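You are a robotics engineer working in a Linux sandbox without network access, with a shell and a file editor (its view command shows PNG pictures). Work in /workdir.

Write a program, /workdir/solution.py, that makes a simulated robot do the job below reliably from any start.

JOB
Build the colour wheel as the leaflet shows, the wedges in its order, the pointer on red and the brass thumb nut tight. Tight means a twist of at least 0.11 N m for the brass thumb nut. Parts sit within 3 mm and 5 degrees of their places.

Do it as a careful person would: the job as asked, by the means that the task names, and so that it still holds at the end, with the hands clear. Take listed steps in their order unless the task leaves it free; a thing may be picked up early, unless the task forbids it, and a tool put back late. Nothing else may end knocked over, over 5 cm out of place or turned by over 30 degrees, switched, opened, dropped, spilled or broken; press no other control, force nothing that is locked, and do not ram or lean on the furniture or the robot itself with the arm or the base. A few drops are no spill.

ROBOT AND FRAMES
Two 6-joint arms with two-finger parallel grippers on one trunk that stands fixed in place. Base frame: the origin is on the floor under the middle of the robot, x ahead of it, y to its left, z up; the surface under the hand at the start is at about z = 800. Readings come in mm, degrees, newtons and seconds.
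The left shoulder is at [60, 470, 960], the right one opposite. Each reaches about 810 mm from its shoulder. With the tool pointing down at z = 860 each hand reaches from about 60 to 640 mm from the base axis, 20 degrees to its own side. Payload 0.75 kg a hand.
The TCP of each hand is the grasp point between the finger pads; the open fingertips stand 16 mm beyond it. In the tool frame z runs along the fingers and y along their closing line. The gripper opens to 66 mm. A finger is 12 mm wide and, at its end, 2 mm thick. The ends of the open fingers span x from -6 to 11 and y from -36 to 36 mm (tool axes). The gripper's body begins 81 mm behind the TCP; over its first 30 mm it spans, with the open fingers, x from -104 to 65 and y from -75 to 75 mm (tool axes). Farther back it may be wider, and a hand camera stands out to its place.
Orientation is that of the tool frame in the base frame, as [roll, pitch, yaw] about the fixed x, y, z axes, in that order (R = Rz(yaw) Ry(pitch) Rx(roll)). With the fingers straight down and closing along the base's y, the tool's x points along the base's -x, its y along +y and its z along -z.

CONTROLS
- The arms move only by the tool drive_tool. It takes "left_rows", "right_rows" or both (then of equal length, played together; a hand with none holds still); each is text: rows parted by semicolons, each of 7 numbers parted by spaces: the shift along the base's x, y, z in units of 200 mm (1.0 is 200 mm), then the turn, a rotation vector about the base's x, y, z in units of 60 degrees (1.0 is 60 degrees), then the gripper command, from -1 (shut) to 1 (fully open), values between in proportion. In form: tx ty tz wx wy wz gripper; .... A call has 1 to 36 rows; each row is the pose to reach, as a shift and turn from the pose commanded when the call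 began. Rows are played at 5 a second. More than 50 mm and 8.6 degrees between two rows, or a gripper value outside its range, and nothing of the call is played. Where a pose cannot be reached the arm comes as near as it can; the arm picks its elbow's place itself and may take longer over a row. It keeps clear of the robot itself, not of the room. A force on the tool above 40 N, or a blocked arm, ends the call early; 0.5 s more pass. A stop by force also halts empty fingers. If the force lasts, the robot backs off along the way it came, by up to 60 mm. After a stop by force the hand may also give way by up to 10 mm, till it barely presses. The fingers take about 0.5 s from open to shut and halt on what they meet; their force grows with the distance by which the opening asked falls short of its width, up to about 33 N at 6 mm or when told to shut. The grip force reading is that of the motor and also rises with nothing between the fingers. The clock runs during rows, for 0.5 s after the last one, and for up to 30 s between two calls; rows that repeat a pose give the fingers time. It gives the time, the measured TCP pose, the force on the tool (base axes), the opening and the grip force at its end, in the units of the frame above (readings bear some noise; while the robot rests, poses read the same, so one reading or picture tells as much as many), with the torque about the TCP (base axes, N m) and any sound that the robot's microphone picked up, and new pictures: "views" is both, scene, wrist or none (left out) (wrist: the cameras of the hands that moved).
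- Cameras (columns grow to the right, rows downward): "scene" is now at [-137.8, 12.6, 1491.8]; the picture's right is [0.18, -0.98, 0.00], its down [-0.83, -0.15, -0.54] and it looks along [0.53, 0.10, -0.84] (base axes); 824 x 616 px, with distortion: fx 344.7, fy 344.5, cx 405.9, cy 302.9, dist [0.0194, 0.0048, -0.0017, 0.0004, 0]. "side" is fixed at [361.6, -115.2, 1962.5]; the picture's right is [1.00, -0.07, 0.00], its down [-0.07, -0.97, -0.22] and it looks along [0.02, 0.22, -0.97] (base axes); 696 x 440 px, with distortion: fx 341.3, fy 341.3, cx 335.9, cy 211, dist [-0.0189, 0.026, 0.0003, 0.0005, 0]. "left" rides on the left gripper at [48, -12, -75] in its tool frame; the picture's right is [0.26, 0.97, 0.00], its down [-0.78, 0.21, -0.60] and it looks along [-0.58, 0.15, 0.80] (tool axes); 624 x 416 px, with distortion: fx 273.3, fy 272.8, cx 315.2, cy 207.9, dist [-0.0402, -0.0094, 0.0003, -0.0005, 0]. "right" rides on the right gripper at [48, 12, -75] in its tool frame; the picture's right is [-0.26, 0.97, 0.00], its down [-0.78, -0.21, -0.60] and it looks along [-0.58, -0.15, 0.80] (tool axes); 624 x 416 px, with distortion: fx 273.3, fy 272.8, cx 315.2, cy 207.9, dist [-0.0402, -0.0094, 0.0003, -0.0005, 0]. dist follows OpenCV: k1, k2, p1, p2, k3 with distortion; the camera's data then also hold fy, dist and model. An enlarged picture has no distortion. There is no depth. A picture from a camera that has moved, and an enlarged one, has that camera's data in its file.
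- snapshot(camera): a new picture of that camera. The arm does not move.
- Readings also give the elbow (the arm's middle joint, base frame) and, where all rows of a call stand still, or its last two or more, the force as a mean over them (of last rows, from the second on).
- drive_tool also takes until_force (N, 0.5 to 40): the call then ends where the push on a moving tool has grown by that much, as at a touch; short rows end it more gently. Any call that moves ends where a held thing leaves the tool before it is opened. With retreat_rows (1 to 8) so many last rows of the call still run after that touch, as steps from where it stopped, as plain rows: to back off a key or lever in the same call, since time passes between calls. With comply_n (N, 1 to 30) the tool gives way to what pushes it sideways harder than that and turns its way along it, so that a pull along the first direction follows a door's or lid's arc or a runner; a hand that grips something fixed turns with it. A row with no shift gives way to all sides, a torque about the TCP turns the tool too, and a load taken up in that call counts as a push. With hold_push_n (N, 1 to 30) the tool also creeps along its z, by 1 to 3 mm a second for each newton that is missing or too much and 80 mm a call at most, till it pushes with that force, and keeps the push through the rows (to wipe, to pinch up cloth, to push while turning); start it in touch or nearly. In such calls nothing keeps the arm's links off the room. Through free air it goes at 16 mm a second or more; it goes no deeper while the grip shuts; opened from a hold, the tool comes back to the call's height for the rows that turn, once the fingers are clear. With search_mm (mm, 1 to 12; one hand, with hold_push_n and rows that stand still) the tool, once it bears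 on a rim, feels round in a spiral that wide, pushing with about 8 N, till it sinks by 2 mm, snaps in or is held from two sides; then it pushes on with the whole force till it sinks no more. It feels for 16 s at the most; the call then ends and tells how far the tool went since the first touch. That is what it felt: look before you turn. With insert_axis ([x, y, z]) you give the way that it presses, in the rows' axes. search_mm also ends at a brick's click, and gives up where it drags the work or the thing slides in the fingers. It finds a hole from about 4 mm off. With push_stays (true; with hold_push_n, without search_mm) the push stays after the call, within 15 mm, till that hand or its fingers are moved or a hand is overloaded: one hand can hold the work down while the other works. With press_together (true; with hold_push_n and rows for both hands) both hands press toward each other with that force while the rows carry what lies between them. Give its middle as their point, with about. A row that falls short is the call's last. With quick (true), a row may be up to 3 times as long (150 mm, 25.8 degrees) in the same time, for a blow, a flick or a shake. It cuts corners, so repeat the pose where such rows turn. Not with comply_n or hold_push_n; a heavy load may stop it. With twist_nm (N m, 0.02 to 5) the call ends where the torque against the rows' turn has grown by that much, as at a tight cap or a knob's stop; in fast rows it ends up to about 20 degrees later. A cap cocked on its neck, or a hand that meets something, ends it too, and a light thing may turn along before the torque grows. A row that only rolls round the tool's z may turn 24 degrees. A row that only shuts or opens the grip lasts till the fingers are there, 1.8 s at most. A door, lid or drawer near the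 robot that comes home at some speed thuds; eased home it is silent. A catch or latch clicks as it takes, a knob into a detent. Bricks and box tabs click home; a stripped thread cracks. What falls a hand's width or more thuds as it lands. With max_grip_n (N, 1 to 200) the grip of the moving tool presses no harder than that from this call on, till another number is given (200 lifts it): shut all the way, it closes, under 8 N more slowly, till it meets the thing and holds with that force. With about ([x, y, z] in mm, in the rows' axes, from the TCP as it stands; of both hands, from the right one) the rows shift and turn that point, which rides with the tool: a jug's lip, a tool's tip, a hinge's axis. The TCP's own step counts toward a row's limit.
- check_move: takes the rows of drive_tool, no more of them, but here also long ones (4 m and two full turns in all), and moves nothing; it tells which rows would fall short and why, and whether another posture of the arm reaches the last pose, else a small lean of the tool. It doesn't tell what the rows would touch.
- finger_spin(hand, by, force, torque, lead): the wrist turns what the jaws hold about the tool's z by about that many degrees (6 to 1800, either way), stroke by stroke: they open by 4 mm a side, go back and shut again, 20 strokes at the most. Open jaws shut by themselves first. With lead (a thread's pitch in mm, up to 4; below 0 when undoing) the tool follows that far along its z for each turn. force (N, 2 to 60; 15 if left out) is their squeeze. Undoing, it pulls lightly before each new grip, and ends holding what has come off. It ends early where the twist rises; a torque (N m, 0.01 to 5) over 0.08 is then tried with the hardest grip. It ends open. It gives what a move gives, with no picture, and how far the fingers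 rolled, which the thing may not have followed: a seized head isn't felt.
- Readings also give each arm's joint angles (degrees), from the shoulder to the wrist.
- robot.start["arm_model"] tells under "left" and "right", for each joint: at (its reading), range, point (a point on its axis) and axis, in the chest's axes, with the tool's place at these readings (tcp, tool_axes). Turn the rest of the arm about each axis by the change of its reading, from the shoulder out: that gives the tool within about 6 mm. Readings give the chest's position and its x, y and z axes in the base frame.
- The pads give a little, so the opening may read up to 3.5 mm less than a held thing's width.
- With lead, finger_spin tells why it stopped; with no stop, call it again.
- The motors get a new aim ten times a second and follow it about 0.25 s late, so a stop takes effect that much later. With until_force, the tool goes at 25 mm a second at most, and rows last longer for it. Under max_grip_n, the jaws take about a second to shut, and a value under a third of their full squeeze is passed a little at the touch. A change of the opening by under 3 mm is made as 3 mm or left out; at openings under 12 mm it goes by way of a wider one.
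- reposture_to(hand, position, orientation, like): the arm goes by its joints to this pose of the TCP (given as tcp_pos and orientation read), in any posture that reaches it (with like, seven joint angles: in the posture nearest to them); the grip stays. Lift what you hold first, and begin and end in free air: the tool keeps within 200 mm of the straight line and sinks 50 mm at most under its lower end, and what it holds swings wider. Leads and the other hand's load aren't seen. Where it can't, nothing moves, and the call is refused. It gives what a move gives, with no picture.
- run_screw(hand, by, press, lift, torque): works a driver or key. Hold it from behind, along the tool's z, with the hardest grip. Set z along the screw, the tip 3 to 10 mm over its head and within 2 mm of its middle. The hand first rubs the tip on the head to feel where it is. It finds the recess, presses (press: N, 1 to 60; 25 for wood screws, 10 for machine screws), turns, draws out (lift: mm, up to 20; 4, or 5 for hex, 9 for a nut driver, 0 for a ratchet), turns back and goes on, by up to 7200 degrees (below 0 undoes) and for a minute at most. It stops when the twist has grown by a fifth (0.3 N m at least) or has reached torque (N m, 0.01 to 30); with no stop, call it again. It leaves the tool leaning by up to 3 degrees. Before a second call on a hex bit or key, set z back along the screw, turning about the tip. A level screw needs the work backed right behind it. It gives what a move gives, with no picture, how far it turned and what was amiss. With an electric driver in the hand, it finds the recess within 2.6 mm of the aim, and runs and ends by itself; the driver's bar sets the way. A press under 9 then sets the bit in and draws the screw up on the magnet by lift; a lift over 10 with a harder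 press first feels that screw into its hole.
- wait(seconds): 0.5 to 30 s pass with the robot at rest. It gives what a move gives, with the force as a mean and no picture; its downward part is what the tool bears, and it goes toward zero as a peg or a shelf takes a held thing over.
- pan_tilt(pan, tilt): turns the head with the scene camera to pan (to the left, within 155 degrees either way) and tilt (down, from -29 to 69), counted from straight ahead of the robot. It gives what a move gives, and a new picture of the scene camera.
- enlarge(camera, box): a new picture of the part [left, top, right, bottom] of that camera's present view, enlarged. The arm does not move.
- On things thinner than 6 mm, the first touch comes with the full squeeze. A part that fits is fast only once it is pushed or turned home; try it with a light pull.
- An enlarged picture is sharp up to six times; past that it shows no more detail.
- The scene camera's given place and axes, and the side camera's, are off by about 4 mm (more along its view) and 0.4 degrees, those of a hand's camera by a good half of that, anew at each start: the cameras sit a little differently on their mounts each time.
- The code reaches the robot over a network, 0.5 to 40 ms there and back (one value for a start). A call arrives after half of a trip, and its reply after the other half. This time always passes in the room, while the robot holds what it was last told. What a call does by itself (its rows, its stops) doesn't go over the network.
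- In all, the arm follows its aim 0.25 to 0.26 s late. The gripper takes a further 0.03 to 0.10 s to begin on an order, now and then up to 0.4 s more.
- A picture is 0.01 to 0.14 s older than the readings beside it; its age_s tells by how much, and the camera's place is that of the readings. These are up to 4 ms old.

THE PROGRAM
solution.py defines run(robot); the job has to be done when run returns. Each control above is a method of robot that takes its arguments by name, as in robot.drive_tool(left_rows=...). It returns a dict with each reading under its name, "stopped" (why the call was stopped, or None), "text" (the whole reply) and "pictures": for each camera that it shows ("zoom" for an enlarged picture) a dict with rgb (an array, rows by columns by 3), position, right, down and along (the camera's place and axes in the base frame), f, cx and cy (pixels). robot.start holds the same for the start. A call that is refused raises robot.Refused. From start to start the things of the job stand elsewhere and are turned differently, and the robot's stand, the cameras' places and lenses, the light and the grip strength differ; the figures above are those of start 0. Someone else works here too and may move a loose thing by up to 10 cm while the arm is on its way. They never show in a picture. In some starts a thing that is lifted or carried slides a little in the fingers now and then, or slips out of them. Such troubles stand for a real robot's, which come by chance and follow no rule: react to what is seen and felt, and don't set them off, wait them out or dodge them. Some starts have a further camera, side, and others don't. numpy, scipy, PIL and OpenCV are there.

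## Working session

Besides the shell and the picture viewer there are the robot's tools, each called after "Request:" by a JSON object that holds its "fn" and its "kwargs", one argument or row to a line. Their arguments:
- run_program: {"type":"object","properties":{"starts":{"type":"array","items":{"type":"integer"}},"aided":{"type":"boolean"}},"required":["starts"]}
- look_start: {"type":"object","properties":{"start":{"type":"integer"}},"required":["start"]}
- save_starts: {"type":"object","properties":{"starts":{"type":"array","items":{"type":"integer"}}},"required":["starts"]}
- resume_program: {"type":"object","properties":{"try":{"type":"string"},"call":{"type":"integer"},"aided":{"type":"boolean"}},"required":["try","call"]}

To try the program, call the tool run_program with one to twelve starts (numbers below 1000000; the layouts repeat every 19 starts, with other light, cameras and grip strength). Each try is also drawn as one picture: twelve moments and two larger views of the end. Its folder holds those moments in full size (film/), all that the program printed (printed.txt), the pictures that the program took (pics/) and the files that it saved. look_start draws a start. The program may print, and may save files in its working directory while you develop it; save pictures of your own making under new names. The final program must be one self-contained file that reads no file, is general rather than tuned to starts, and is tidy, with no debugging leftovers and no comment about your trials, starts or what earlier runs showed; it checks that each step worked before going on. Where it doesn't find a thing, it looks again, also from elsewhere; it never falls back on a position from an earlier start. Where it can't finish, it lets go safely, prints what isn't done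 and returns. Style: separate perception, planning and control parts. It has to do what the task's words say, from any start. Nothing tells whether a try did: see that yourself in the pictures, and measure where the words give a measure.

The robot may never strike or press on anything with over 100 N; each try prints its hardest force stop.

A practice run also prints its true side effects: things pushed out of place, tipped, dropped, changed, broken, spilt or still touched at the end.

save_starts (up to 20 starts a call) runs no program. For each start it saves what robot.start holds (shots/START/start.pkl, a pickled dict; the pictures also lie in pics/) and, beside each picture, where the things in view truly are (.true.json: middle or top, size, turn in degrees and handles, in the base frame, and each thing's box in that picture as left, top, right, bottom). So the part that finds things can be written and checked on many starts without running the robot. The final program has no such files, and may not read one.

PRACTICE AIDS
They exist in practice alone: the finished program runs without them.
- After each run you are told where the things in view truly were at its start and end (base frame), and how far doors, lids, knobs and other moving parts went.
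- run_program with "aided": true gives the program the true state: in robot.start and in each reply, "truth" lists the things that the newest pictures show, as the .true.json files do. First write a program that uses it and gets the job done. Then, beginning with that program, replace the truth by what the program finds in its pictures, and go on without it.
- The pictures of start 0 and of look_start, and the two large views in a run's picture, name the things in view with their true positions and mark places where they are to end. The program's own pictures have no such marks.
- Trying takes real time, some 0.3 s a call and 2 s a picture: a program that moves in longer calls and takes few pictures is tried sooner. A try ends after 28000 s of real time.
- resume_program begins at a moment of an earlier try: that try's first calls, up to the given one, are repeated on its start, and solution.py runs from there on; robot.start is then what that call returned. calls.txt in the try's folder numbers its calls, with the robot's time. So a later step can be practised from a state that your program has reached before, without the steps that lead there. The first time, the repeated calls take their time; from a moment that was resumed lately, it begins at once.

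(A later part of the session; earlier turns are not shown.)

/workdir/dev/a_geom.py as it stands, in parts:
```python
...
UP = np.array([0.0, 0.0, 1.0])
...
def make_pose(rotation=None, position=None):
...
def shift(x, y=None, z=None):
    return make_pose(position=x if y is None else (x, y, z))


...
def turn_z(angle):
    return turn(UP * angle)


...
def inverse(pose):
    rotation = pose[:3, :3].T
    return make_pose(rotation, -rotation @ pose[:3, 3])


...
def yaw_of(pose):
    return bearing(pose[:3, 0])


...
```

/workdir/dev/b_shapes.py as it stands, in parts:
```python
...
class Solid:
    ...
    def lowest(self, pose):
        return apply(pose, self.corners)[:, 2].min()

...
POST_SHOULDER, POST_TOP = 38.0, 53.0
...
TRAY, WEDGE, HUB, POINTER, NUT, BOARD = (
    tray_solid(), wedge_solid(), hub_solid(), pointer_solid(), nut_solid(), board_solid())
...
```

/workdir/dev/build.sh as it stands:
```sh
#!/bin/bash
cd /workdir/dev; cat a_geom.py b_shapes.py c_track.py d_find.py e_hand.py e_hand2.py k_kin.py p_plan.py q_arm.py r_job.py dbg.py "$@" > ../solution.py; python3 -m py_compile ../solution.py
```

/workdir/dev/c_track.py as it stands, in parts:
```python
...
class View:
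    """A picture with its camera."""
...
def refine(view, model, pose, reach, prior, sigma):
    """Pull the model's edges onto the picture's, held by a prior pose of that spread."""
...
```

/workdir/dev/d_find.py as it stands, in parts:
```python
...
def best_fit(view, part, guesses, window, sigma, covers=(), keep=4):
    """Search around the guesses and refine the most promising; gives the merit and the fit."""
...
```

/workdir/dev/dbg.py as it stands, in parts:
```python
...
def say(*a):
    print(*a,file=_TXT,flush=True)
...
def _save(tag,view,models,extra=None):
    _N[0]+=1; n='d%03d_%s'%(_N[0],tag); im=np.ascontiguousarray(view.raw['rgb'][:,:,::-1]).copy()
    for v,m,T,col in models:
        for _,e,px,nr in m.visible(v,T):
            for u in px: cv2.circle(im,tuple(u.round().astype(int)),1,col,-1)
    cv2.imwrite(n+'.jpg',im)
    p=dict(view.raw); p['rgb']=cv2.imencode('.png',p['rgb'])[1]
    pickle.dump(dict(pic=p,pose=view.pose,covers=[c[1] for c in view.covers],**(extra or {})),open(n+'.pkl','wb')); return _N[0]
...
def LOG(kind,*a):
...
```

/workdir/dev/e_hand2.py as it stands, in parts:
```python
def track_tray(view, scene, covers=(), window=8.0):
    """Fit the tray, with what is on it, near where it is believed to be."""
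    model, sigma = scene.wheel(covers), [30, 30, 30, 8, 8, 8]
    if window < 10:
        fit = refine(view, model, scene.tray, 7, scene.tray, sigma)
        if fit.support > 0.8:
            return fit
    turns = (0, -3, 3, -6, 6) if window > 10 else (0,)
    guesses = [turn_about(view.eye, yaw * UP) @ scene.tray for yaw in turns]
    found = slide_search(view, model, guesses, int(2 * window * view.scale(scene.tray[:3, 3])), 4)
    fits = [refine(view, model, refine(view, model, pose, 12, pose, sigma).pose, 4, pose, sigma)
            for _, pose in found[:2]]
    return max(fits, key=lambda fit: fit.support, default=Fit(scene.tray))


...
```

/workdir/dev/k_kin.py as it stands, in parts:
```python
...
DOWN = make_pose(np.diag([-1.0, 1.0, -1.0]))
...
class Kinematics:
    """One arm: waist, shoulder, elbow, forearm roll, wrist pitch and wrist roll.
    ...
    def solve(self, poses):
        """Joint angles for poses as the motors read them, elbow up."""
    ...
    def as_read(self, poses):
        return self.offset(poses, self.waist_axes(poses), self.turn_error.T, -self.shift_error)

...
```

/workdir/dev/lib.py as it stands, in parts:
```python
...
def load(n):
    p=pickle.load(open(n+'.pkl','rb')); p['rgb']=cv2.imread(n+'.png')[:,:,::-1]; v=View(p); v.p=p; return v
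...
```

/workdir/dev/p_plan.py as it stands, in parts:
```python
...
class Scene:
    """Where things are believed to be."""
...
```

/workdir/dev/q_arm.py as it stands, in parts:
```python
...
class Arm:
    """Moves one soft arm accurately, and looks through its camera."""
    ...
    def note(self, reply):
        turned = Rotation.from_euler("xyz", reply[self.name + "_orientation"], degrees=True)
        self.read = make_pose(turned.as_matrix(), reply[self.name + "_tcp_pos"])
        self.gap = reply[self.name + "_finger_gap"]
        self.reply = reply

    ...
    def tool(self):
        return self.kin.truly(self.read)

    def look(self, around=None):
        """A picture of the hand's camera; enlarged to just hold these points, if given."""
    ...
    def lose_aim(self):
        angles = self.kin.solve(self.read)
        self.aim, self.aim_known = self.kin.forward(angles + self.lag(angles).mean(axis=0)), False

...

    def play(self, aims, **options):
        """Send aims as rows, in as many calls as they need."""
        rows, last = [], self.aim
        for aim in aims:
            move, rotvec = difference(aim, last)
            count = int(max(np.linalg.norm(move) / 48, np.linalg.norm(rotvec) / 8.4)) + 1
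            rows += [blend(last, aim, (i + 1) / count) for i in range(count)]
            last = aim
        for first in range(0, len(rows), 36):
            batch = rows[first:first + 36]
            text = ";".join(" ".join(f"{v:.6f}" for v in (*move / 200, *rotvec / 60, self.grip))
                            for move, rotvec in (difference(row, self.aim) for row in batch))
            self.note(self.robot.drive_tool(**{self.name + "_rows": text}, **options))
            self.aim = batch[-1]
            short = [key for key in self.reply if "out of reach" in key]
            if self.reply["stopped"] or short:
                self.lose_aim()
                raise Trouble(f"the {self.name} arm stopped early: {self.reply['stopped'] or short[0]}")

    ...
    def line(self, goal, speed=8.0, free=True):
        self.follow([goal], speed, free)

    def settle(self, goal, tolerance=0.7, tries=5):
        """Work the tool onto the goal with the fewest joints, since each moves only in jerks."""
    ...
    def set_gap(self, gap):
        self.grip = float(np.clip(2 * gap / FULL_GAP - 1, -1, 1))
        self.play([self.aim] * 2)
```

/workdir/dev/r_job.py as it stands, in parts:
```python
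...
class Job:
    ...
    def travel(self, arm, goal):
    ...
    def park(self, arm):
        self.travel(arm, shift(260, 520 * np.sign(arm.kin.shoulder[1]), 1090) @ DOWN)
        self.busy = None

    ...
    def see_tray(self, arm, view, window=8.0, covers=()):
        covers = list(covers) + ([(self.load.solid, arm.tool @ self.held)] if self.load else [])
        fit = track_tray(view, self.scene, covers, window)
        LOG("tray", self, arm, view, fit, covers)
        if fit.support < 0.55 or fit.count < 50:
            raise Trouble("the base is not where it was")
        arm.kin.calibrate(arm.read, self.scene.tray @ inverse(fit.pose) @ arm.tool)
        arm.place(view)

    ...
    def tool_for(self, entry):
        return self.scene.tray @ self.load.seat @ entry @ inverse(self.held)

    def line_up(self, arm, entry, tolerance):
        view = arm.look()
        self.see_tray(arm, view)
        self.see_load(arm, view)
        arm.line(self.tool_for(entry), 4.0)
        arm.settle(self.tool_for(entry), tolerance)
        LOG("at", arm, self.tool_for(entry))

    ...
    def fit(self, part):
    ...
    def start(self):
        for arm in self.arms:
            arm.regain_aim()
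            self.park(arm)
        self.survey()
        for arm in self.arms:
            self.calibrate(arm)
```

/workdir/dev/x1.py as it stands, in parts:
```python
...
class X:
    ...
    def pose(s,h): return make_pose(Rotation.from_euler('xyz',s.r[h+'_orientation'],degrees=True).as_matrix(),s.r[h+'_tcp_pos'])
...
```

View /workdir/v/m.png

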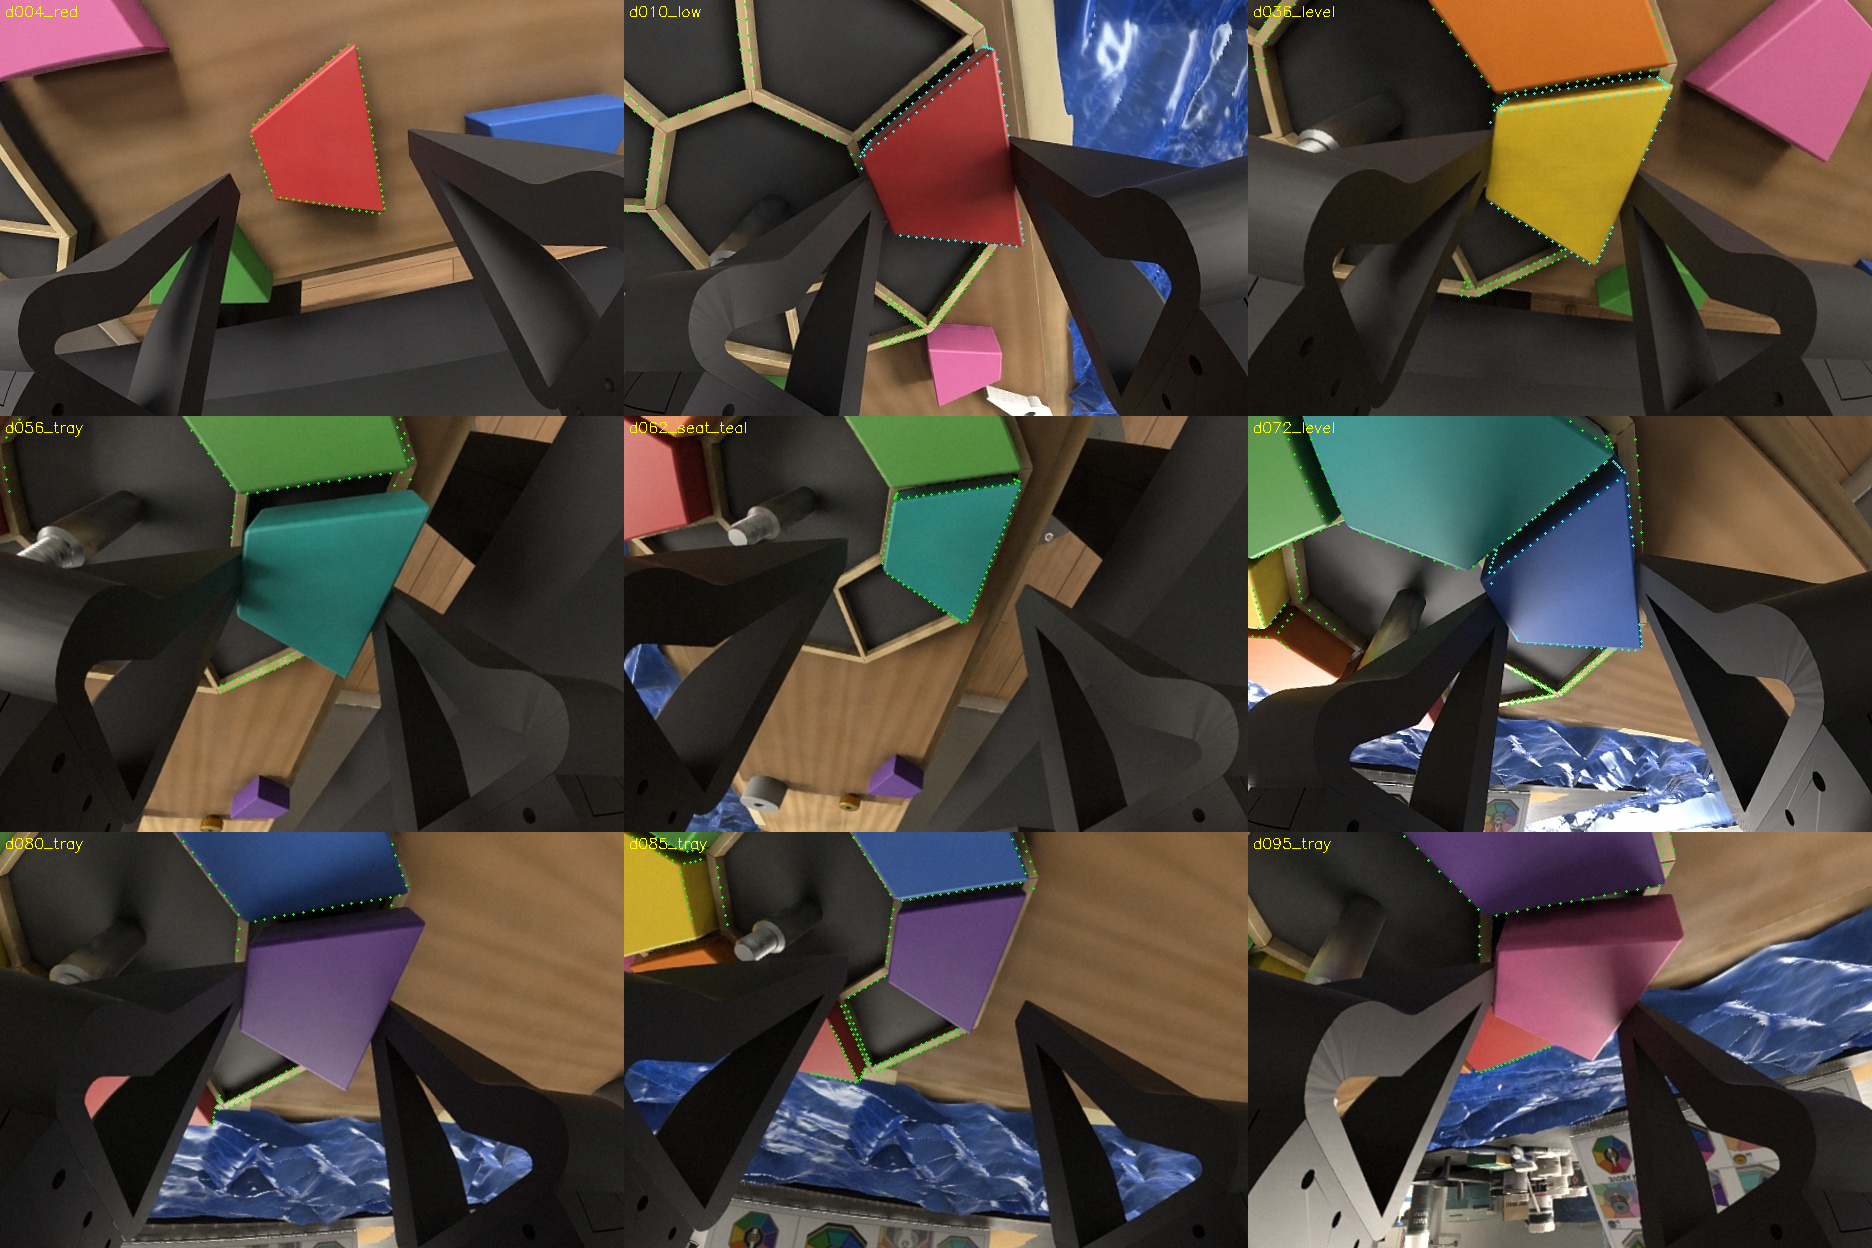

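```bash
cd /workdir/dev; python3 - <<'EOF'
s=open('r_job.py').read()
s=s.replace("fit.count < 50","fit.count < 25")
open('r_job.py','w').write(s)
s=open('e_hand2.py').read()
s=s.replace("""        fit = refine(view, model, scene.tray, 7, scene.tray, sigma)
        if fit.support > 0.8:""","""        fit = refine(view, model, scene.tray, 7, scene.tray, [3, 3, 2, 0.8, 0.8, 1.0])
        if fit.support > 0.72:""")
open('e_hand2.py','w').write(s)
EOF
cat > x4.py <<'EOF'
def tr(robot,r=None):
    r=robot.snapshot(camera='left'); 
    return [(t['name'][:9],t['centre'],t['yaw'],t['tilt']) for t in r['truth'] if 'nut' in t['name'] or 'pointer' in t['name'] or 'base' in t['name']]
def brief(r): return ' | '.join(l for l in r['text'].split('\n') if not l.startswith(('right','chest','head','left_elbow')))
def screw_on(self,arm,entry):
    part=self.load; top=POST_TOP-part.solid.lowest(part.seat)
    self.travel(arm,self.tool_for(shift(0,0,top+16)@entry))
    self.line_up(arm,shift(0,0,top+4)@entry,1.0)
    self.line_up(arm,shift(0,0,top+2.5)@entry,0.6)
    LOG('snap',self,arm,'above')
    arm.line(self.tool_for(shift(0,0,top-5)@entry),2.0,free=False)
    LOG('snap',self,arm,'down'); say(tr(self.robot))
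    for i in range(4):
        r=self.robot.finger_spin(hand=arm.name,by=[360,1800,1800,1800][i],force=15,torque=0.16,lead=1.25); arm.note(r); say(brief(r)); say(tr(self.robot))
        _save('spin',arm.look(),[])
    arm.lose_aim(); self.load=None
    arm.set_gap(50); arm.line(shift(30*UP)@arm.tool); _save('end',arm.look(),[])
Job.screw_on=screw_on
def run(robot):
    job=Job(robot); job.start()
    try:
        for part in job.scene.parts[8:]: job.fit(part)
    except Exception: say(traceback.format_exc()); print('failed')
    job.park(job.busy)
EOF
./build.sh x4.py
```

```text
(no output)
```

Request:
{"fn": "run_program", "kwargs": {
  "starts": [6],
  "aided": true
}}

```text
start 6: the program ran to its end; ended at 307 s after 108 calls; force stops 0; side effects: none; picture: runs/010_start6/film.png
truly, at the start (base frame, mm): colour wheel base middle [366.0, 20.0, 843.0], turned -90.0 degrees; red wedge middle [334.0, -206.0, 820.0], turned -90.0 degrees; orange wedge middle [283.0, 168.0, 820.0], turned -100.0 degrees; yellow wedge middle [354.0, 302.0, 820.0], turned -8.0 degrees; green wedge middle [289.0, -130.0, 820.0], turned 166.0 degrees; teal wedge middle [418.0, 175.0, 820.0], turned 0.0 degrees; blue wedge middle [302.0, -307.0, 820.0], turned -5.0 degrees; purple wedge middle [274.0, 308.0, 820.0], turned -18.0 degrees; pink wedge middle [416.0, -128.0, 820.0], turned 170.0 degrees; grey hub middle [439.0, 411.0, 823.0], turned -25.0 degrees; white pointer middle [446.0, -237.0, 814.0], turned 28.0 degrees; brass thumb nut middle [327.0, 405.0, 817.0], turned 81.0 degrees; colour wheel work board middle [366.0, 20.0, 804.0], turned -90.0 degrees
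truly, at the end (base frame, mm): colour wheel base middle [364.0, 28.0, 843.0], turned -92.0 degrees; red wedge middle [334.0, -206.0, 820.0], turned -90.0 degrees; orange wedge middle [283.0, 168.0, 820.0], turned -100.0 degrees; yellow wedge middle [354.0, 302.0, 820.0], turned -8.0 degrees; green wedge middle [289.0, -130.0, 820.0], turned 166.0 degrees; teal wedge middle [418.0, 175.0, 820.0], turned 0.0 degrees; blue wedge middle [302.0, -307.0, 820.0], turned -5.0 degrees; purple wedge middle [274.0, 308.0, 820.0], turned -18.0 degrees; pink wedge middle [416.0, -128.0, 820.0], turned 170.0 degrees; grey hub middle [364.0, 28.0, 838.0], turned 63.0 degrees; white pointer middle [380.0, 25.0, 857.0], turned -101.0 degrees; brass thumb nut middle [364.0, 28.0, 877.0], turned 80.0 degrees
```

```bash
cd /workdir/runs/010*; tail -n +14 log.txt
```

```text
== plan hub left 0.0 take lean 1 gap 66 seat
3 part hub 0.87/0.87 [445.6 411.  822.6] tilt 1.2 [-0.2  6.9 -8.6] [0.6 1.  0. ]
4 part hub 0.85/0.85 [445.3 410.9 822.1] tilt 0.9 [-0.3 -0.1 -0.5] [-0.5  0.2 -0. ]
   at [ 0.5  0.7 -0.4] [-0.1 -0.3  0. ] F [3.3, 0.1, 4.7]
   shut 49.0 50.0 27.2
5 held 0.92/0.92 53 [ 4.1  0.5 12.6] [ 0.5  0.5 -1.5] [ 1.  -0.2  0. ] gap 49.0
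== plan hub left 0.0  seat
6 tray l 0.91 147 [-0.7  0.4 -0.3] [-0.4 -0.6  0.1] t 63.1
7 held 0.93/0.93 54 [ 4.1  0.4 12.6] [-0.1 -0.1 -0. ] [0.3 0.7 0. ] gap 49.0
   at [ 0.1  0.7 -0. ] [0.3 0.1 0. ] F [5.8, -7.9, -2.9]
8 tray l 0.91 145 [0.2 0.2 0. ] [-0.  -0.1 -0. ] t 67.2
9 held 0.90/0.90 53 [ 4.1  0.4 12.6] [0. 0. 0.] [ 0.1 -0.1 -0. ] gap 49.0
   at [-0.5  0.6 -0.3] [0.1 0.1 0. ] F [10.7, -16.5, -1.3]
10 down rel [-0.4  0.1  2.5] [ 1.2 -0.3 90.1] traymove [ 0.  -0.6  0.1] 0.89 0.98 F [3.0, -2.5, 3.2]
11 tray l 0.96 290 [0.1 0.  0. ] [-0.1  0.  -0. ] t 81.2
12 SEAT hub 1.00/1.00 [-0.2 -0.2  1.7] [0.6 0.7 0.4]
== plan pointer right 0.0 take lean 2 gap 36 seat
13 part pointer 0.88/0.88 [ 450.  -260.3  815.6] tilt 1.9 [-17.7   4.9   6.9] [2.5 0.8 2.1]
14 part pointer 0.95/0.95 [ 449.5 -260.2  815.8] tilt 2.1 [-0.5  0.1  0.2] [1.3 0.9 0. ]
   at [ 0.4  0.3 -0.2] [ 0.  -0.   0.2] F [1.8, -0.2, 3.9]
   shut 16.8 18.0 27.0
15 held 0.88/0.88 42 [27.6 -0.1 14.3] [ 0.9 -0.1 -0.7] [ 0.9  1.1 -0.4] gap 16.8
== plan pointer right 0.0  seat
16 tray r 0.99 173 [-1.4  0.8  0.6] [-0.3 -0.5 -0. ] t 110.4
17 held 0.78/0.78 37 [27.6 -0.1 14.3] [-0.1  0.  -0. ] [ 0.4  0.1 -0.3] gap 16.8
   at [0.5 0.5 1.2] [0.2 0.4 0.3] F [3.8, 5.7, 5.7]
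18 tray r 0.99 175 [-0.3  0.2 -0.1] [-0.1 -0.   0.1] t 112.2
19 held 0.84/0.84 40 [27.5 -0.1 14.3] [-0.  -0.   0.1] [ 0.   0.1 -0. ] gap 16.8
   at [-0.3 -0.7 -0.4] [-0.1  0.   0.3] F [2.8, 5.2, -3.7]
20 down rel [-0.1  0.9  9.9] [-0.4 -4.2 -1.2] traymove [0.2 0.1 0.2] 0.96 0.91 F [4.9, 8.3, 12.2]
21 tray r 0.98 278 [0.2 0.  0.2] [-0.1  0.  -0.1] t 123.4
22 SEAT pointer 0.91/0.91 [ 0.4 -0.3  2.1] [ 0.5 -0.4 -0.2]
== plan nut left 0.0 take lean 6 gap 46 seat
23 part nut 0.74/0.74 [334.3 403.6 819.5] tilt 4.3 [-1.8  2.2 -3.6] [-5.6  8.1  0.1]
24 part nut 0.80/0.80 [334.7 404.5 820.1] tilt 1.3 [0.4 0.9 0.6] [ 1.7 -2.8 -0.1]
   at [-0.9 -0.4 -1.3] [-0.   0.3  0.1] F [-1.7, 0.9, 3.8]
   shut 26.2 28.0 26.9
25 held 0.95/0.95 47 [-1.7  0.4  7.9] [-1.7  0.4 -0.7] [-0.   0.3  0. ] gap 26.2
== plan nut left 0.0  seat
26 tray l 0.84 209 [0.5 0.  0.3] [ 0.2  0.2 -0.3] t 149.5
27 held 0.86/0.86 43 [-1.8  0.5  8.1] [-0.1  0.1  0.2] [-0.7  0.6  0. ] gap 26.2
   at [-0.4  0.5  0.3] [-0.4 -0.3  0.2] F [2.4, -1.6, -3.7]
28 tray l 0.82 204 [-0.2 -0.3  0.2] [-0.  0.  0.] t 153.7
29 held 0.87/0.87 43 [-2.   0.5  8.4] [-0.2  0.   0.3] [-0.4 -0.   0. ] gap 26.2
   at [0.2 0.1 0.6] [-0.2  0.2  0.1] F [-8.2, 13.0, -2.2]
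30 above rel [ 0.4  0.1 18.5] [-0.  -0.2 -0. ] traymove [-0.2  0.2 -0.2] 0.81 0.89 F [-8.2, 13.0, -2.2]
31 down rel [-0.8 -0.1  9.5] [ 0.3  0.3 -0.5] traymove [ 0.4  0.5 -0.5] 0.79 0.90 F [-2.9, 3.6, 5.0]
[('colour wh', [366.0, 20.0, 843.0], -90.0, 0), ('white poi', [382.0, 20.0, 857.0], -91.0, 0), ('brass thu', [366.0, 21.0, 879.0], 80.0, 4)]
clock: 223.1 | left_tcp_pos: [363.8, 20.0, 889.8] | left_orientation: [-179.7, -1.0, -51.2] | left_ft_force: [2.6, -1.3, -0.2] | left_mean force: [-0.08, 0.67, -0.83] | left_torque: [0.13, 0.18, 0.05] | left_finger_gap: 61.9 | left_grip_force: 0.0 | left_joint angles: [56.1, 41.9, 0.0, 58.5, -0.3, 78.6, -175.0] | fingers rolled: 304.0 | strokes: 7
[('colour wh', [366.0, 23.0, 843.0], -90.0, 0), ('white poi', [382.0, 23.0, 857.0], -91.0, 0), ('brass thu', [366.0, 23.0, 878.0], 136.0, 0)]
clock: 263.3 | left_tcp_pos: [362.9, 23.4, 882.1] | left_orientation: [-179.1, -0.6, -51.7] | left_ft_force: [-1.1, 3.1, -0.4] | left_torque: [-0.03, 0.08, 0.01] | left_finger_gap: 25.9 | left_grip_force: 13.6 | left_joint angles: [56.2, 41.8, 0.0, 60.1, -1.0, 77.6, -175.3] | fingers rolled: 57.0 | strokes: 3 | stopped: the arm has no room for the strokes
[('colour wh', [364.0, 27.0, 843.0], -92.0, 0), ('white poi', [380.0, 27.0, 857.0], -93.0, 0), ('brass thu', [364.0, 27.0, 877.0], 80.0, 0)]
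clock: 292.1 | left_tcp_pos: [360.9, 23.7, 879.4] | left_orientation: [-178.6, -0.4, -52.1] | left_ft_force: [-2.7, 4.8, -0.7] | left_mean force: [-3.52, 6.06, -2.1] | left_torque: [-0.3, -0.06, -0.02] | left_finger_gap: 25.9 | left_grip_force: 15.4 | left_joint angles: [56.6, 41.7, 0.0, 60.8, -1.5, 77.1, -175.3] | fingers rolled: 1.0 | strokes: 1 | stopped: the grip shut on nothing
[('colour wh', [363.0, 28.0, 844.0], -92.0, 0), ('white poi', [380.0, 25.0, 858.0], -101.0, 1), ('brass thu', [363.0, 27.0, 878.0], 80.0, 1)]
clock: 294.2 | left_tcp_pos: [361.1, 23.9, 878.8] | left_orientation: [-178.6, -0.5, -52.1] | left_ft_force: [7.7, -10.7, 6.8] | left_mean force: [7.99, -11.47, 5.9] | left_torque: [0.15, 0.27, 0.01] | left_finger_gap: 25.9 | left_grip_force: 17.0 | left_joint angles: [56.5, 41.7, 0.0, 61.0, -1.5, 76.8, -175.2] | fingers rolled: 0.0 | strokes: 0 | stopped: the jaws are shut, and hold nothing
[('colour wh', [364.0, 28.0, 843.0], -92.0, 0), ('white poi', [380.0, 25.0, 857.0], -101.0, 1), ('brass thu', [364.0, 28.0, 877.0], 80.0, 0)]
```

```bash
cd /workdir/dev; python3 - <<'EOF'
s=open('q_arm.py').read()
s=s.replace('''    def play(self, aims, **options):''','''    def play(self, aims, turn_limit=8.4, **options):''')
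s=s.replace("np.linalg.norm(rotvec) / 8.4)","np.linalg.norm(rotvec) / turn_limit)")
s+='''
    def roll(self, angle, step, **options):
        """Turn the wrist alone, so many degrees a row."""
        count = int(abs(angle) / step) + 1
        self.play([self.aim @ turn_z(angle * (i + 1) / count) for i in range(count)], 23.5, **options)
'''
open('q_arm.py','w').write(s)
EOF
cat >> dbg.py <<'EOF'
class Spy:
    def __init__(s,robot,n=0): s._r=robot; s.n=n; s.start=robot.start; s.Refused=robot.Refused
    def __getattr__(s,name):
        f=getattr(s._r,name)
        def g(**k):
            r=f(**k); s.n+=1
            for key in r:
                if 'sound' in key or 'heard' in key: say('   SOUND',s.n,name,r[key])
            if r.get('stopped'): say('   STOP',s.n,name,r['stopped'])
            return r
        return g
def checkpoint(job,tag=''):
    st=dict(parts=[(p.pose,p.on_tray) for p in job.scene.parts],tray=job.scene.tray,board=job.scene.board,busy=job.busy and job.busy.name,load=job.load and job.load.name,held=job.held,
      extra={k:v for k,v in job.__dict__.items() if k not in('robot','scene','arms','busy','load','held')},
      arms=[{**{k:v for k,v in a.__dict__.items() if k not in('robot','kin','lens','reply')},'kin':a.kin.__dict__,'lens':a.lens.raw,'reply':{k:v for k,v in a.reply.items() if k!='pictures'}} for a in job.arms])
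    pickle.dump(st,open('ck_%d.pkl'%job.robot.n,'wb')); say('CHECKPOINT',job.robot.n,tag)
def restore(robot,run,n):
    import glob
    st=pickle.load(open(glob.glob('/workdir/runs/%s*/ck_%d.pkl'%(run,n))[0],'rb')); job=Job.__new__(Job); job.robot=Spy(robot,n); job.scene=Scene(); job.arms=[]
    for p,(a,b) in zip(job.scene.parts,st['parts']): p.pose,p.on_tray=a,b
    job.scene.tray,job.scene.board=st['tray'],st['board']; job.__dict__.update(st['extra'])
    for d in st['arms']:
        a=Arm.__new__(Arm); k=Kinematics.__new__(Kinematics); k.__dict__.update(d['kin']); a.__dict__.update(d); a.kin=k; a.lens=View(d['lens']); a.robot=job.robot; job.arms.append(a)
    job.busy={a.name:a for a in job.arms}.get(st['busy']); job.load={p.name:p for p in job.scene.parts}.get(st['load']); job.held=st['held']; return job
EOF
cat > x4.py <<'EOF'
def tr(r):
    return ' '.join('%s %s y%.0f t%d'%(t['name'][:5],t['centre'],t['yaw'],t['tilt']) for t in r['truth'] if 'nut' in t['name'] or 'pointer' in t['name'] or 'base' in t['name'])
def st(arm): r=arm.reply; h=arm.name; return 'q6 %.1f lag %.1f Tz %.2f F %s gap %.1f gf %.0f z %.1f t %.0f'%(arm.kin.solve(arm.read)[5],(arm.kin.solve(arm.aim)-arm.kin.solve(arm.read))[5],r[h+'_torque'][2],r[h+'_ft_force'],arm.gap,r[h+'_grip_force'],arm.tool[2,3],r['clock'])
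def screw_on(self,arm,entry):
    checkpoint(self,'screw')
    part=self.load; top=POST_TOP-part.solid.lowest(part.seat); R=self.robot; h=arm.name
    T=lambda: tr(R.snapshot(camera=h))
    q6=arm.kin.solve(arm.kin.as_read(self.tool_for(entry)))[5]; entry=entry@turn_z(q6+155)
    self.travel(arm,self.tool_for(shift(0,0,top+16)@entry))
    self.line_up(arm,shift(0,0,top+4)@entry,1.0)
    self.line_up(arm,shift(0,0,top+2.5)@entry,0.6)
    arm.line(self.tool_for(shift(0,0,top-8)@entry),2.0,free=False)
    LOG('snap',self,arm,'down'); r=R.snapshot(camera=h); say([t for t in r['truth'] if 'nut' in t['name']]); say(st(arm))
    for i in range(3): arm.roll(100,20); say(st(arm),T())
    self.load=None
    for k in range(14):
        arm.set_gap(42); arm.roll(-140-arm.kin.solve(arm.aim)[5],23)
        v=arm.look(); self.see_tray(arm,v,covers=[(NUT,self.scene.tray@shift(0,0,8)@part.seat)])
        g=self.scene.tray@shift(0,0,max(8-k*1.0,0))@part.seat; m,f=best_fit(v,part,[g],3,[2,2,4,1,1,1]); say('nut',m,(inverse(self.scene.tray@part.seat)@f.pose)[:3,3])
        goal=make_pose((turn_z(yaw_of(arm.tool@DOWN))@DOWN)[:3,:3],[*self.scene.tray[:2,3],f.pose[2,3]+9]); arm.settle(goal,0.5); LOG('at',arm,goal)
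        arm.grip=-1; arm.play([arm.aim]*2,max_grip_n=8); say('shut',st(arm))
        try: arm.roll(300,20,twist_nm=0.08); say(st(arm),T())
        except Trouble as e: say(st(arm),T()); break
    checkpoint(self,'seated')
    arm.grip=-1; arm.play([arm.aim]*2,max_grip_n=200)
    for k in range(16):
        arm.roll(2 if k<8 else 5,8); say(st(arm),T())
    arm.set_gap(50); arm.line(shift(30*UP)@arm.tool); _save('end',arm.look(),[])
Job.screw_on=screw_on
def run(robot):
    job=Job(Spy(robot)); job.start()
    try:
        for part in job.scene.parts[8:]: job.fit(part)
    except Exception: say(traceback.format_exc()); print('failed')
    job.park(job.busy)
EOF
./build.sh x4.py
```

```text
(no output)
```

Request:
{"fn": "run_program", "kwargs": {
  "starts": [6,17,18],
  "aided": true
}}

```text
start 6: the program ran to its end; ended at 233 s after 130 calls; force stops 0; side effects: none; picture: runs/011_start6/film.png
truly, at the start (base frame, mm): colour wheel base middle [366.0, 20.0, 843.0], turned -90.0 degrees; red wedge middle [334.0, -206.0, 820.0], turned -90.0 degrees; orange wedge middle [283.0, 168.0, 820.0], turned -100.0 degrees; yellow wedge middle [354.0, 302.0, 820.0], turned -8.0 degrees; green wedge middle [289.0, -130.0, 820.0], turned 166.0 degrees; teal wedge middle [418.0, 175.0, 820.0], turned 0.0 degrees; blue wedge middle [302.0, -307.0, 820.0], turned -5.0 degrees; purple wedge middle [274.0, 308.0, 820.0], turned -18.0 degrees; pink wedge middle [416.0, -128.0, 820.0], turned 170.0 degrees; grey hub middle [439.0, 411.0, 823.0], turned -25.0 degrees; white pointer middle [446.0, -237.0, 814.0], turned 28.0 degrees; brass thumb nut middle [327.0, 405.0, 817.0], turned 81.0 degrees; colour wheel work board middle [366.0, 20.0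, 804.0], turned -90.0 degrees
truly, at the end (base frame, mm): colour wheel base middle [361.0, 17.0, 843.0], turned -152.0 degrees; red wedge middle [334.0, -206.0, 820.0], turned -90.0 degrees; orange wedge middle [283.0, 168.0, 820.0], turned -100.0 degrees; yellow wedge middle [354.0, 302.0, 820.0], turned -8.0 degrees; green wedge middle [289.0, -130.0, 820.0], turned 166.0 degrees; teal wedge middle [418.0, 175.0, 820.0], turned 0.0 degrees; blue wedge middle [302.0, -307.0, 820.0], turned -5.0 degrees; purple wedge middle [274.0, 308.0, 820.0], turned -18.0 degrees; pink wedge middle [416.0, -128.0, 820.0], turned 170.0 degrees; grey hub middle [361.0, 17.0, 838.0], turned 3.0 degrees; white pointer middle [368.0, 3.0, 857.0], turned -152.0 degrees; brass thumb nut middle [361.0, 17.0, 875.0], turned 129.0 degrees
failed

start 17: the program ran to its end; ended at 110 s after 53 calls; force stops 0; side effects: cw pointer is still touched; picture: runs/011_start17/film.png
truly, at the start (base frame, mm): colour wheel base middle [316.0, -30.0, 843.0], turned -90.0 degrees; red wedge middle [383.0, -440.0, 817.0], turned 93.0 degrees; orange wedge middle [271.0, 125.0, 820.0], turned -180.0 degrees; yellow wedge middle [374.0, 156.0, 820.0], turned -160.0 degrees; green wedge middle [389.0, -312.0, 820.0], turned 65.0 degrees; teal wedge middle [442.0, 315.0, 819.0], turned -86.0 degrees; blue wedge middle [242.0, -355.0, 820.0], turned 42.0 degrees; purple wedge middle [271.0, 230.0, 820.0], turned -10.0 degrees; pink wedge middle [303.0, -217.0, 820.0], turned 105.0 degrees; grey hub middle [235.0, 388.0, 819.0], turned 91.0 degrees; white pointer middle [354.0, -375.0, 814.0], turned -90.0 degrees; brass thumb nut middle [314.0, 350.0, 817.0],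 turned 28.0 degrees; colour wheel work board middle [316.0, -30.0, 804.0], turned -90.0 degrees
truly, at the end (base frame, mm): colour wheel base middle [316.0, -30.0, 843.0], turned -90.0 degrees; red wedge middle [383.0, -440.0, 817.0], turned 93.0 degrees; orange wedge middle [271.0, 125.0, 820.0], turned -180.0 degrees; yellow wedge middle [374.0, 156.0, 820.0], turned -160.0 degrees; green wedge middle [389.0, -312.0, 820.0], turned 65.0 degrees; teal wedge middle [442.0, 315.0, 819.0], turned -86.0 degrees; blue wedge middle [242.0, -355.0, 820.0], turned 42.0 degrees; purple wedge middle [271.0, 230.0, 820.0], turned -10.0 degrees; pink wedge middle [303.0, -217.0, 820.0], turned 105.0 degrees; grey hub middle [316.0, -30.0, 838.0], turned -30.0 degrees; white pointer middle [297.0, -521.0, 1073.0], turned -91.0 degrees; brass thumb nut middle [314.0, 350.0, 817.0], turned 28.0 degrees
failed

start 18: the program ran to its end; ended at 252 s after 144 calls; force stops 0; side effects: none; picture: runs/011_start18/film.png
truly, at the start (base frame, mm): colour wheel base middle [366.0, 70.0, 843.0], turned -90.0 degrees; red wedge middle [495.0, -148.0, 818.0], turned -140.0 degrees; orange wedge middle [321.0, 225.0, 820.0], turned 180.0 degrees; yellow wedge middle [491.0, 471.0, 819.0], turned -17.0 degrees; green wedge middle [279.0, -272.0, 820.0], turned -15.0 degrees; teal wedge middle [458.0, 244.0, 820.0], turned -115.0 degrees; blue wedge middle [365.0, -183.0, 820.0], turned -159.0 degrees; purple wedge middle [272.0, 322.0, 820.0], turned -32.0 degrees; pink wedge middle [317.0, -90.0, 820.0], turned -55.0 degrees; grey hub middle [474.0, 339.0, 823.0], turned 53.0 degrees; white pointer middle [457.0, -288.0, 814.0], turned -136.0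 degrees; brass thumb nut middle [312.0, 460.0, 817.0], turned 3.0 degrees; colour wheel work board middle [366.0, 70.0, 804.0], turned -90.0 degrees
truly, at the end (base frame, mm): colour wheel base middle [367.0, 71.0, 843.0], turned -174.0 degrees; red wedge middle [495.0, -148.0, 818.0], turned -140.0 degrees; orange wedge middle [321.0, 225.0, 820.0], turned -180.0 degrees; yellow wedge middle [492.0, 471.0, 819.0], turned -17.0 degrees; green wedge middle [279.0, -272.0, 820.0], turned -15.0 degrees; teal wedge middle [458.0, 244.0, 820.0], turned -115.0 degrees; blue wedge middle [365.0, -183.0, 820.0], turned -159.0 degrees; purple wedge middle [272.0, 322.0, 820.0], turned -32.0 degrees; pink wedge middle [317.0, -90.0, 820.0], turned -55.0 degrees; grey hub middle [367.0, 71.0, 838.0], turned -32.0 degrees; white pointer middle [369.0, 55.0, 857.0], turned -174.0 degrees; brass thumb nut middle [367.0, 71.0, 874.0], turned 162.0 degrees
failed
```

```bash
cd /workdir/runs/011_start6; sed -n '/CHECKPOINT/,$p' log.txt | cut -c1-230; ls -l --time-style=full-iso ../011*/log.txt
```

```text
CHECKPOINT 72 screw
26 tray l 0.81 214 [-0.  -0.6 -0. ] [ 0.3 -0.2 -0.1] t 146.2
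27 held 0.60/0.60 31 [-4.4  1.   9.6] [-1.1  0.5  1.5] [-0.5 -0.4 -0. ] gap 26.2
   at [-0.6  0.7 -1. ] [ 0.1  0.3 -0.3] F [1.6, -1.6, 3.9]
28 tray l 0.81 200 [-0.   0.1 -0. ] [ 0.2  0.2 -0.3] t 148.2
29 held 0.62/0.62 32 [-4.5  1.   9.8] [-0.1  0.   0.2] [-0.2  0.2 -0. ] gap 26.2
   at [-0.1 -0.  -1.2] [ 0.  -0.1  0.3] F [-12.1, 16.5, -4.5]
30 down rel [0.1 0.4 9.1] [ -0.1   0.8 100.3] traymove [ 0.3 -0.1 -0.1] 0.85 0.85 F [2.6, -6.5, 9.9]
[{'name': 'brass thumb nut', 'centre': [366.0, 20.0, 879.0], 'size': [28.0, 28.0, 16.0], 'yaw': -179.0, 'tilt': 5, 'foot_top_z': [870.0, 889.0]}]
q6 -154.7 lag 0.2 Tz -0.03 F [2.6, -6.5, 9.9] gap 26.2 gf 27 z 891.0 t 152
q6 -55.0 lag 0.5 Tz 0.09 F [-3.9, 2.6, 11.8] gap 26.2 gf 28 z 889.2 t 153 colou [368.0, 19.0, 843.0] y-91 t0 white [384.0, 18.0, 857.0] y-92 t0 brass [368.0, 19.0, 878.0] y80 t0
q6 44.8 lag 0.7 Tz 0.01 F [-3.7, 9.6, 3.1] gap 26.2 gf 27 z 888.3 t 155 colou [370.0, 17.0, 843.0] y-92 t0 white [385.0, 16.0, 857.0] y-93 t0 brass [370.0, 17.0, 878.0] y-21 t0
q6 144.6 lag 0.9 Tz 0.03 F [-6.9, 8.6, -0.3] gap 26.2 gf 27 z 887.7 t 157 colou [364.0, 16.0, 843.0] y-97 t0 white [379.0, 14.0, 857.0] y-97 t0 brass [364.0, 16.0, 878.0] y-121 t0
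31 tray l 0.82 230 [-2.6 -4.3 -0.8] [-0.1 -0.1 -4.8] t 162.5
nut 0.7842287318283291 [0.1 0.4 7.8]
   at [-0.3  0.1  0.8] [-0.  -0.  -0.1] F [1.5, -0.8, 1.8]
shut q6 -141.1 lag 0.1 Tz 0.00 F [-7.8, 12.8, 0.1] gap 27.6 gf 7 z 890.1 t 170
q6 158.6 lag 0.4 Tz 0.07 F [3.9, -5.7, 6.6] gap 26.9 gf 5 z 889.2 t 175 colou [361.0, 17.0, 843.0] y-98 t0 white [377.0, 15.0, 857.0] y-99 t0 brass [361.0, 17.0, 877.0] y-50 t0
32 tray l 0.82 219 [-2.4  1.9  0.7] [ 0.1 -0.1 -2.6] t 180.1
nut 0.7311410177145724 [0.2 0.6 6.7]
   at [ 0.2 -1.2  1.8] [0.3 0.3 0.1] F [10.1, -15.2, -0.9]
shut q6 -139.9 lag -0.1 Tz -0.02 F [-1.1, 2.5, -1.7] gap 26.9 gf 5 z 891.0 t 188
q6 159.8 lag 0.2 Tz -0.03 F [7.5, -11.5, -0.7] gap 26.9 gf 6 z 891.5 t 192 colou [361.0, 17.0, 843.0] y86 t0 white [346.0, 18.0, 857.0] y85 t0 brass [361.0, 17.0, 876.0] y9 t0
33 tray l 0.74 201 [ 0.3 -0.2  0.3] [-0.1  0.2  3.6] t 197.1
nut 0.733724896709634 [-0.2  0.6  5.8]
   at [-0.3 -0.3 -0. ] [0.5 0.2 0.2] F [-7.2, 12.0, -1.0]
shut q6 -139.9 lag 0.2 Tz -0.06 F [-10.2, 16.3, -0.2] gap 26.9 gf 7 z 887.7 t 202
q6 159.6 lag 0.8 Tz 0.05 F [0.0, -0.1, 3.5] gap 26.9 gf 7 z 886.6 t 206 colou [361.0, 17.0, 843.0] y86 t0 white [345.0, 18.0, 857.0] y85 t0 brass [361.0, 17.0, 875.0] y70 t0
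34 tray l 0.82 219 [-0.6  0.4 -0.6] [-0.1 -0.2  1.8] t 210.9
nut 0.7606857656970681 [ 0.2 -0.   5.1]
   at [ 0.  -0.3  0.8] [-0.2 -0.2 -0.1] F [11.4, -17.3, -1.1]
shut q6 -139.3 lag 0.1 Tz -0.01 F [9.7, -14.0, -0.6] gap 26.9 gf 7 z 888.4 t 218
q6 160.1 lag 0.7 Tz 0.06 F [4.3, -7.1, -0.9] gap 26.9 gf 7 z 889.3 t 222 colou [361.0, 17.0, 844.0] y-151 t1 white [368.0, 3.0, 858.0] y-152 t1 brass [361.0, 17.0, 876.0] y129 t1
35 tray l 0.25 72 [ 0.1  0.3 -0.2] [-0.7 -1.7 -4.8] t 226.6
Traceback (most recent call last):
  File "solution.py", line 1665, in run
    for part in job.scene.parts[8:]: job.fit(part)
                                     ~~~~~~~^^^^^^
  File "solution.py", line 1561, in fit
    return self.screw_on(arm, step.entry)
           ~~~~~~~~~~~~~^^^^^^^^^^^^^^^^^
  File "solution.py", line 1650, in screw_on
    v=arm.look(); self.see_tray(arm,v,covers=[(NUT,self.scene.tray@shift(0,0,8)@part.seat)])
                  ~~~~~~~~~~~~~^^^^^^^^^^^^^^^^^^^^^^^^^^^^^^^^^^^^^^^^^^^^^^^^^^^^^^^^^^^^^
  File "solution.py", line 1430, in see_tray
    raise Trouble("the base is not where it was")
<run_path>.Trouble: the base is not where it was

-rw-r--r-- 1 agent agent 2528 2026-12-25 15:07:44.427873675 +0000 ../011_start17/log.txt
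-rw-r--r-- 1 agent agent 7525 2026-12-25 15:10:43.067881210 +0000 ../011_start18/log.txt
-rw-r--r-- 1 agent agent 6713 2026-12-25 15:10:17.859880147 +0000 ../011_start6/log.txt
```

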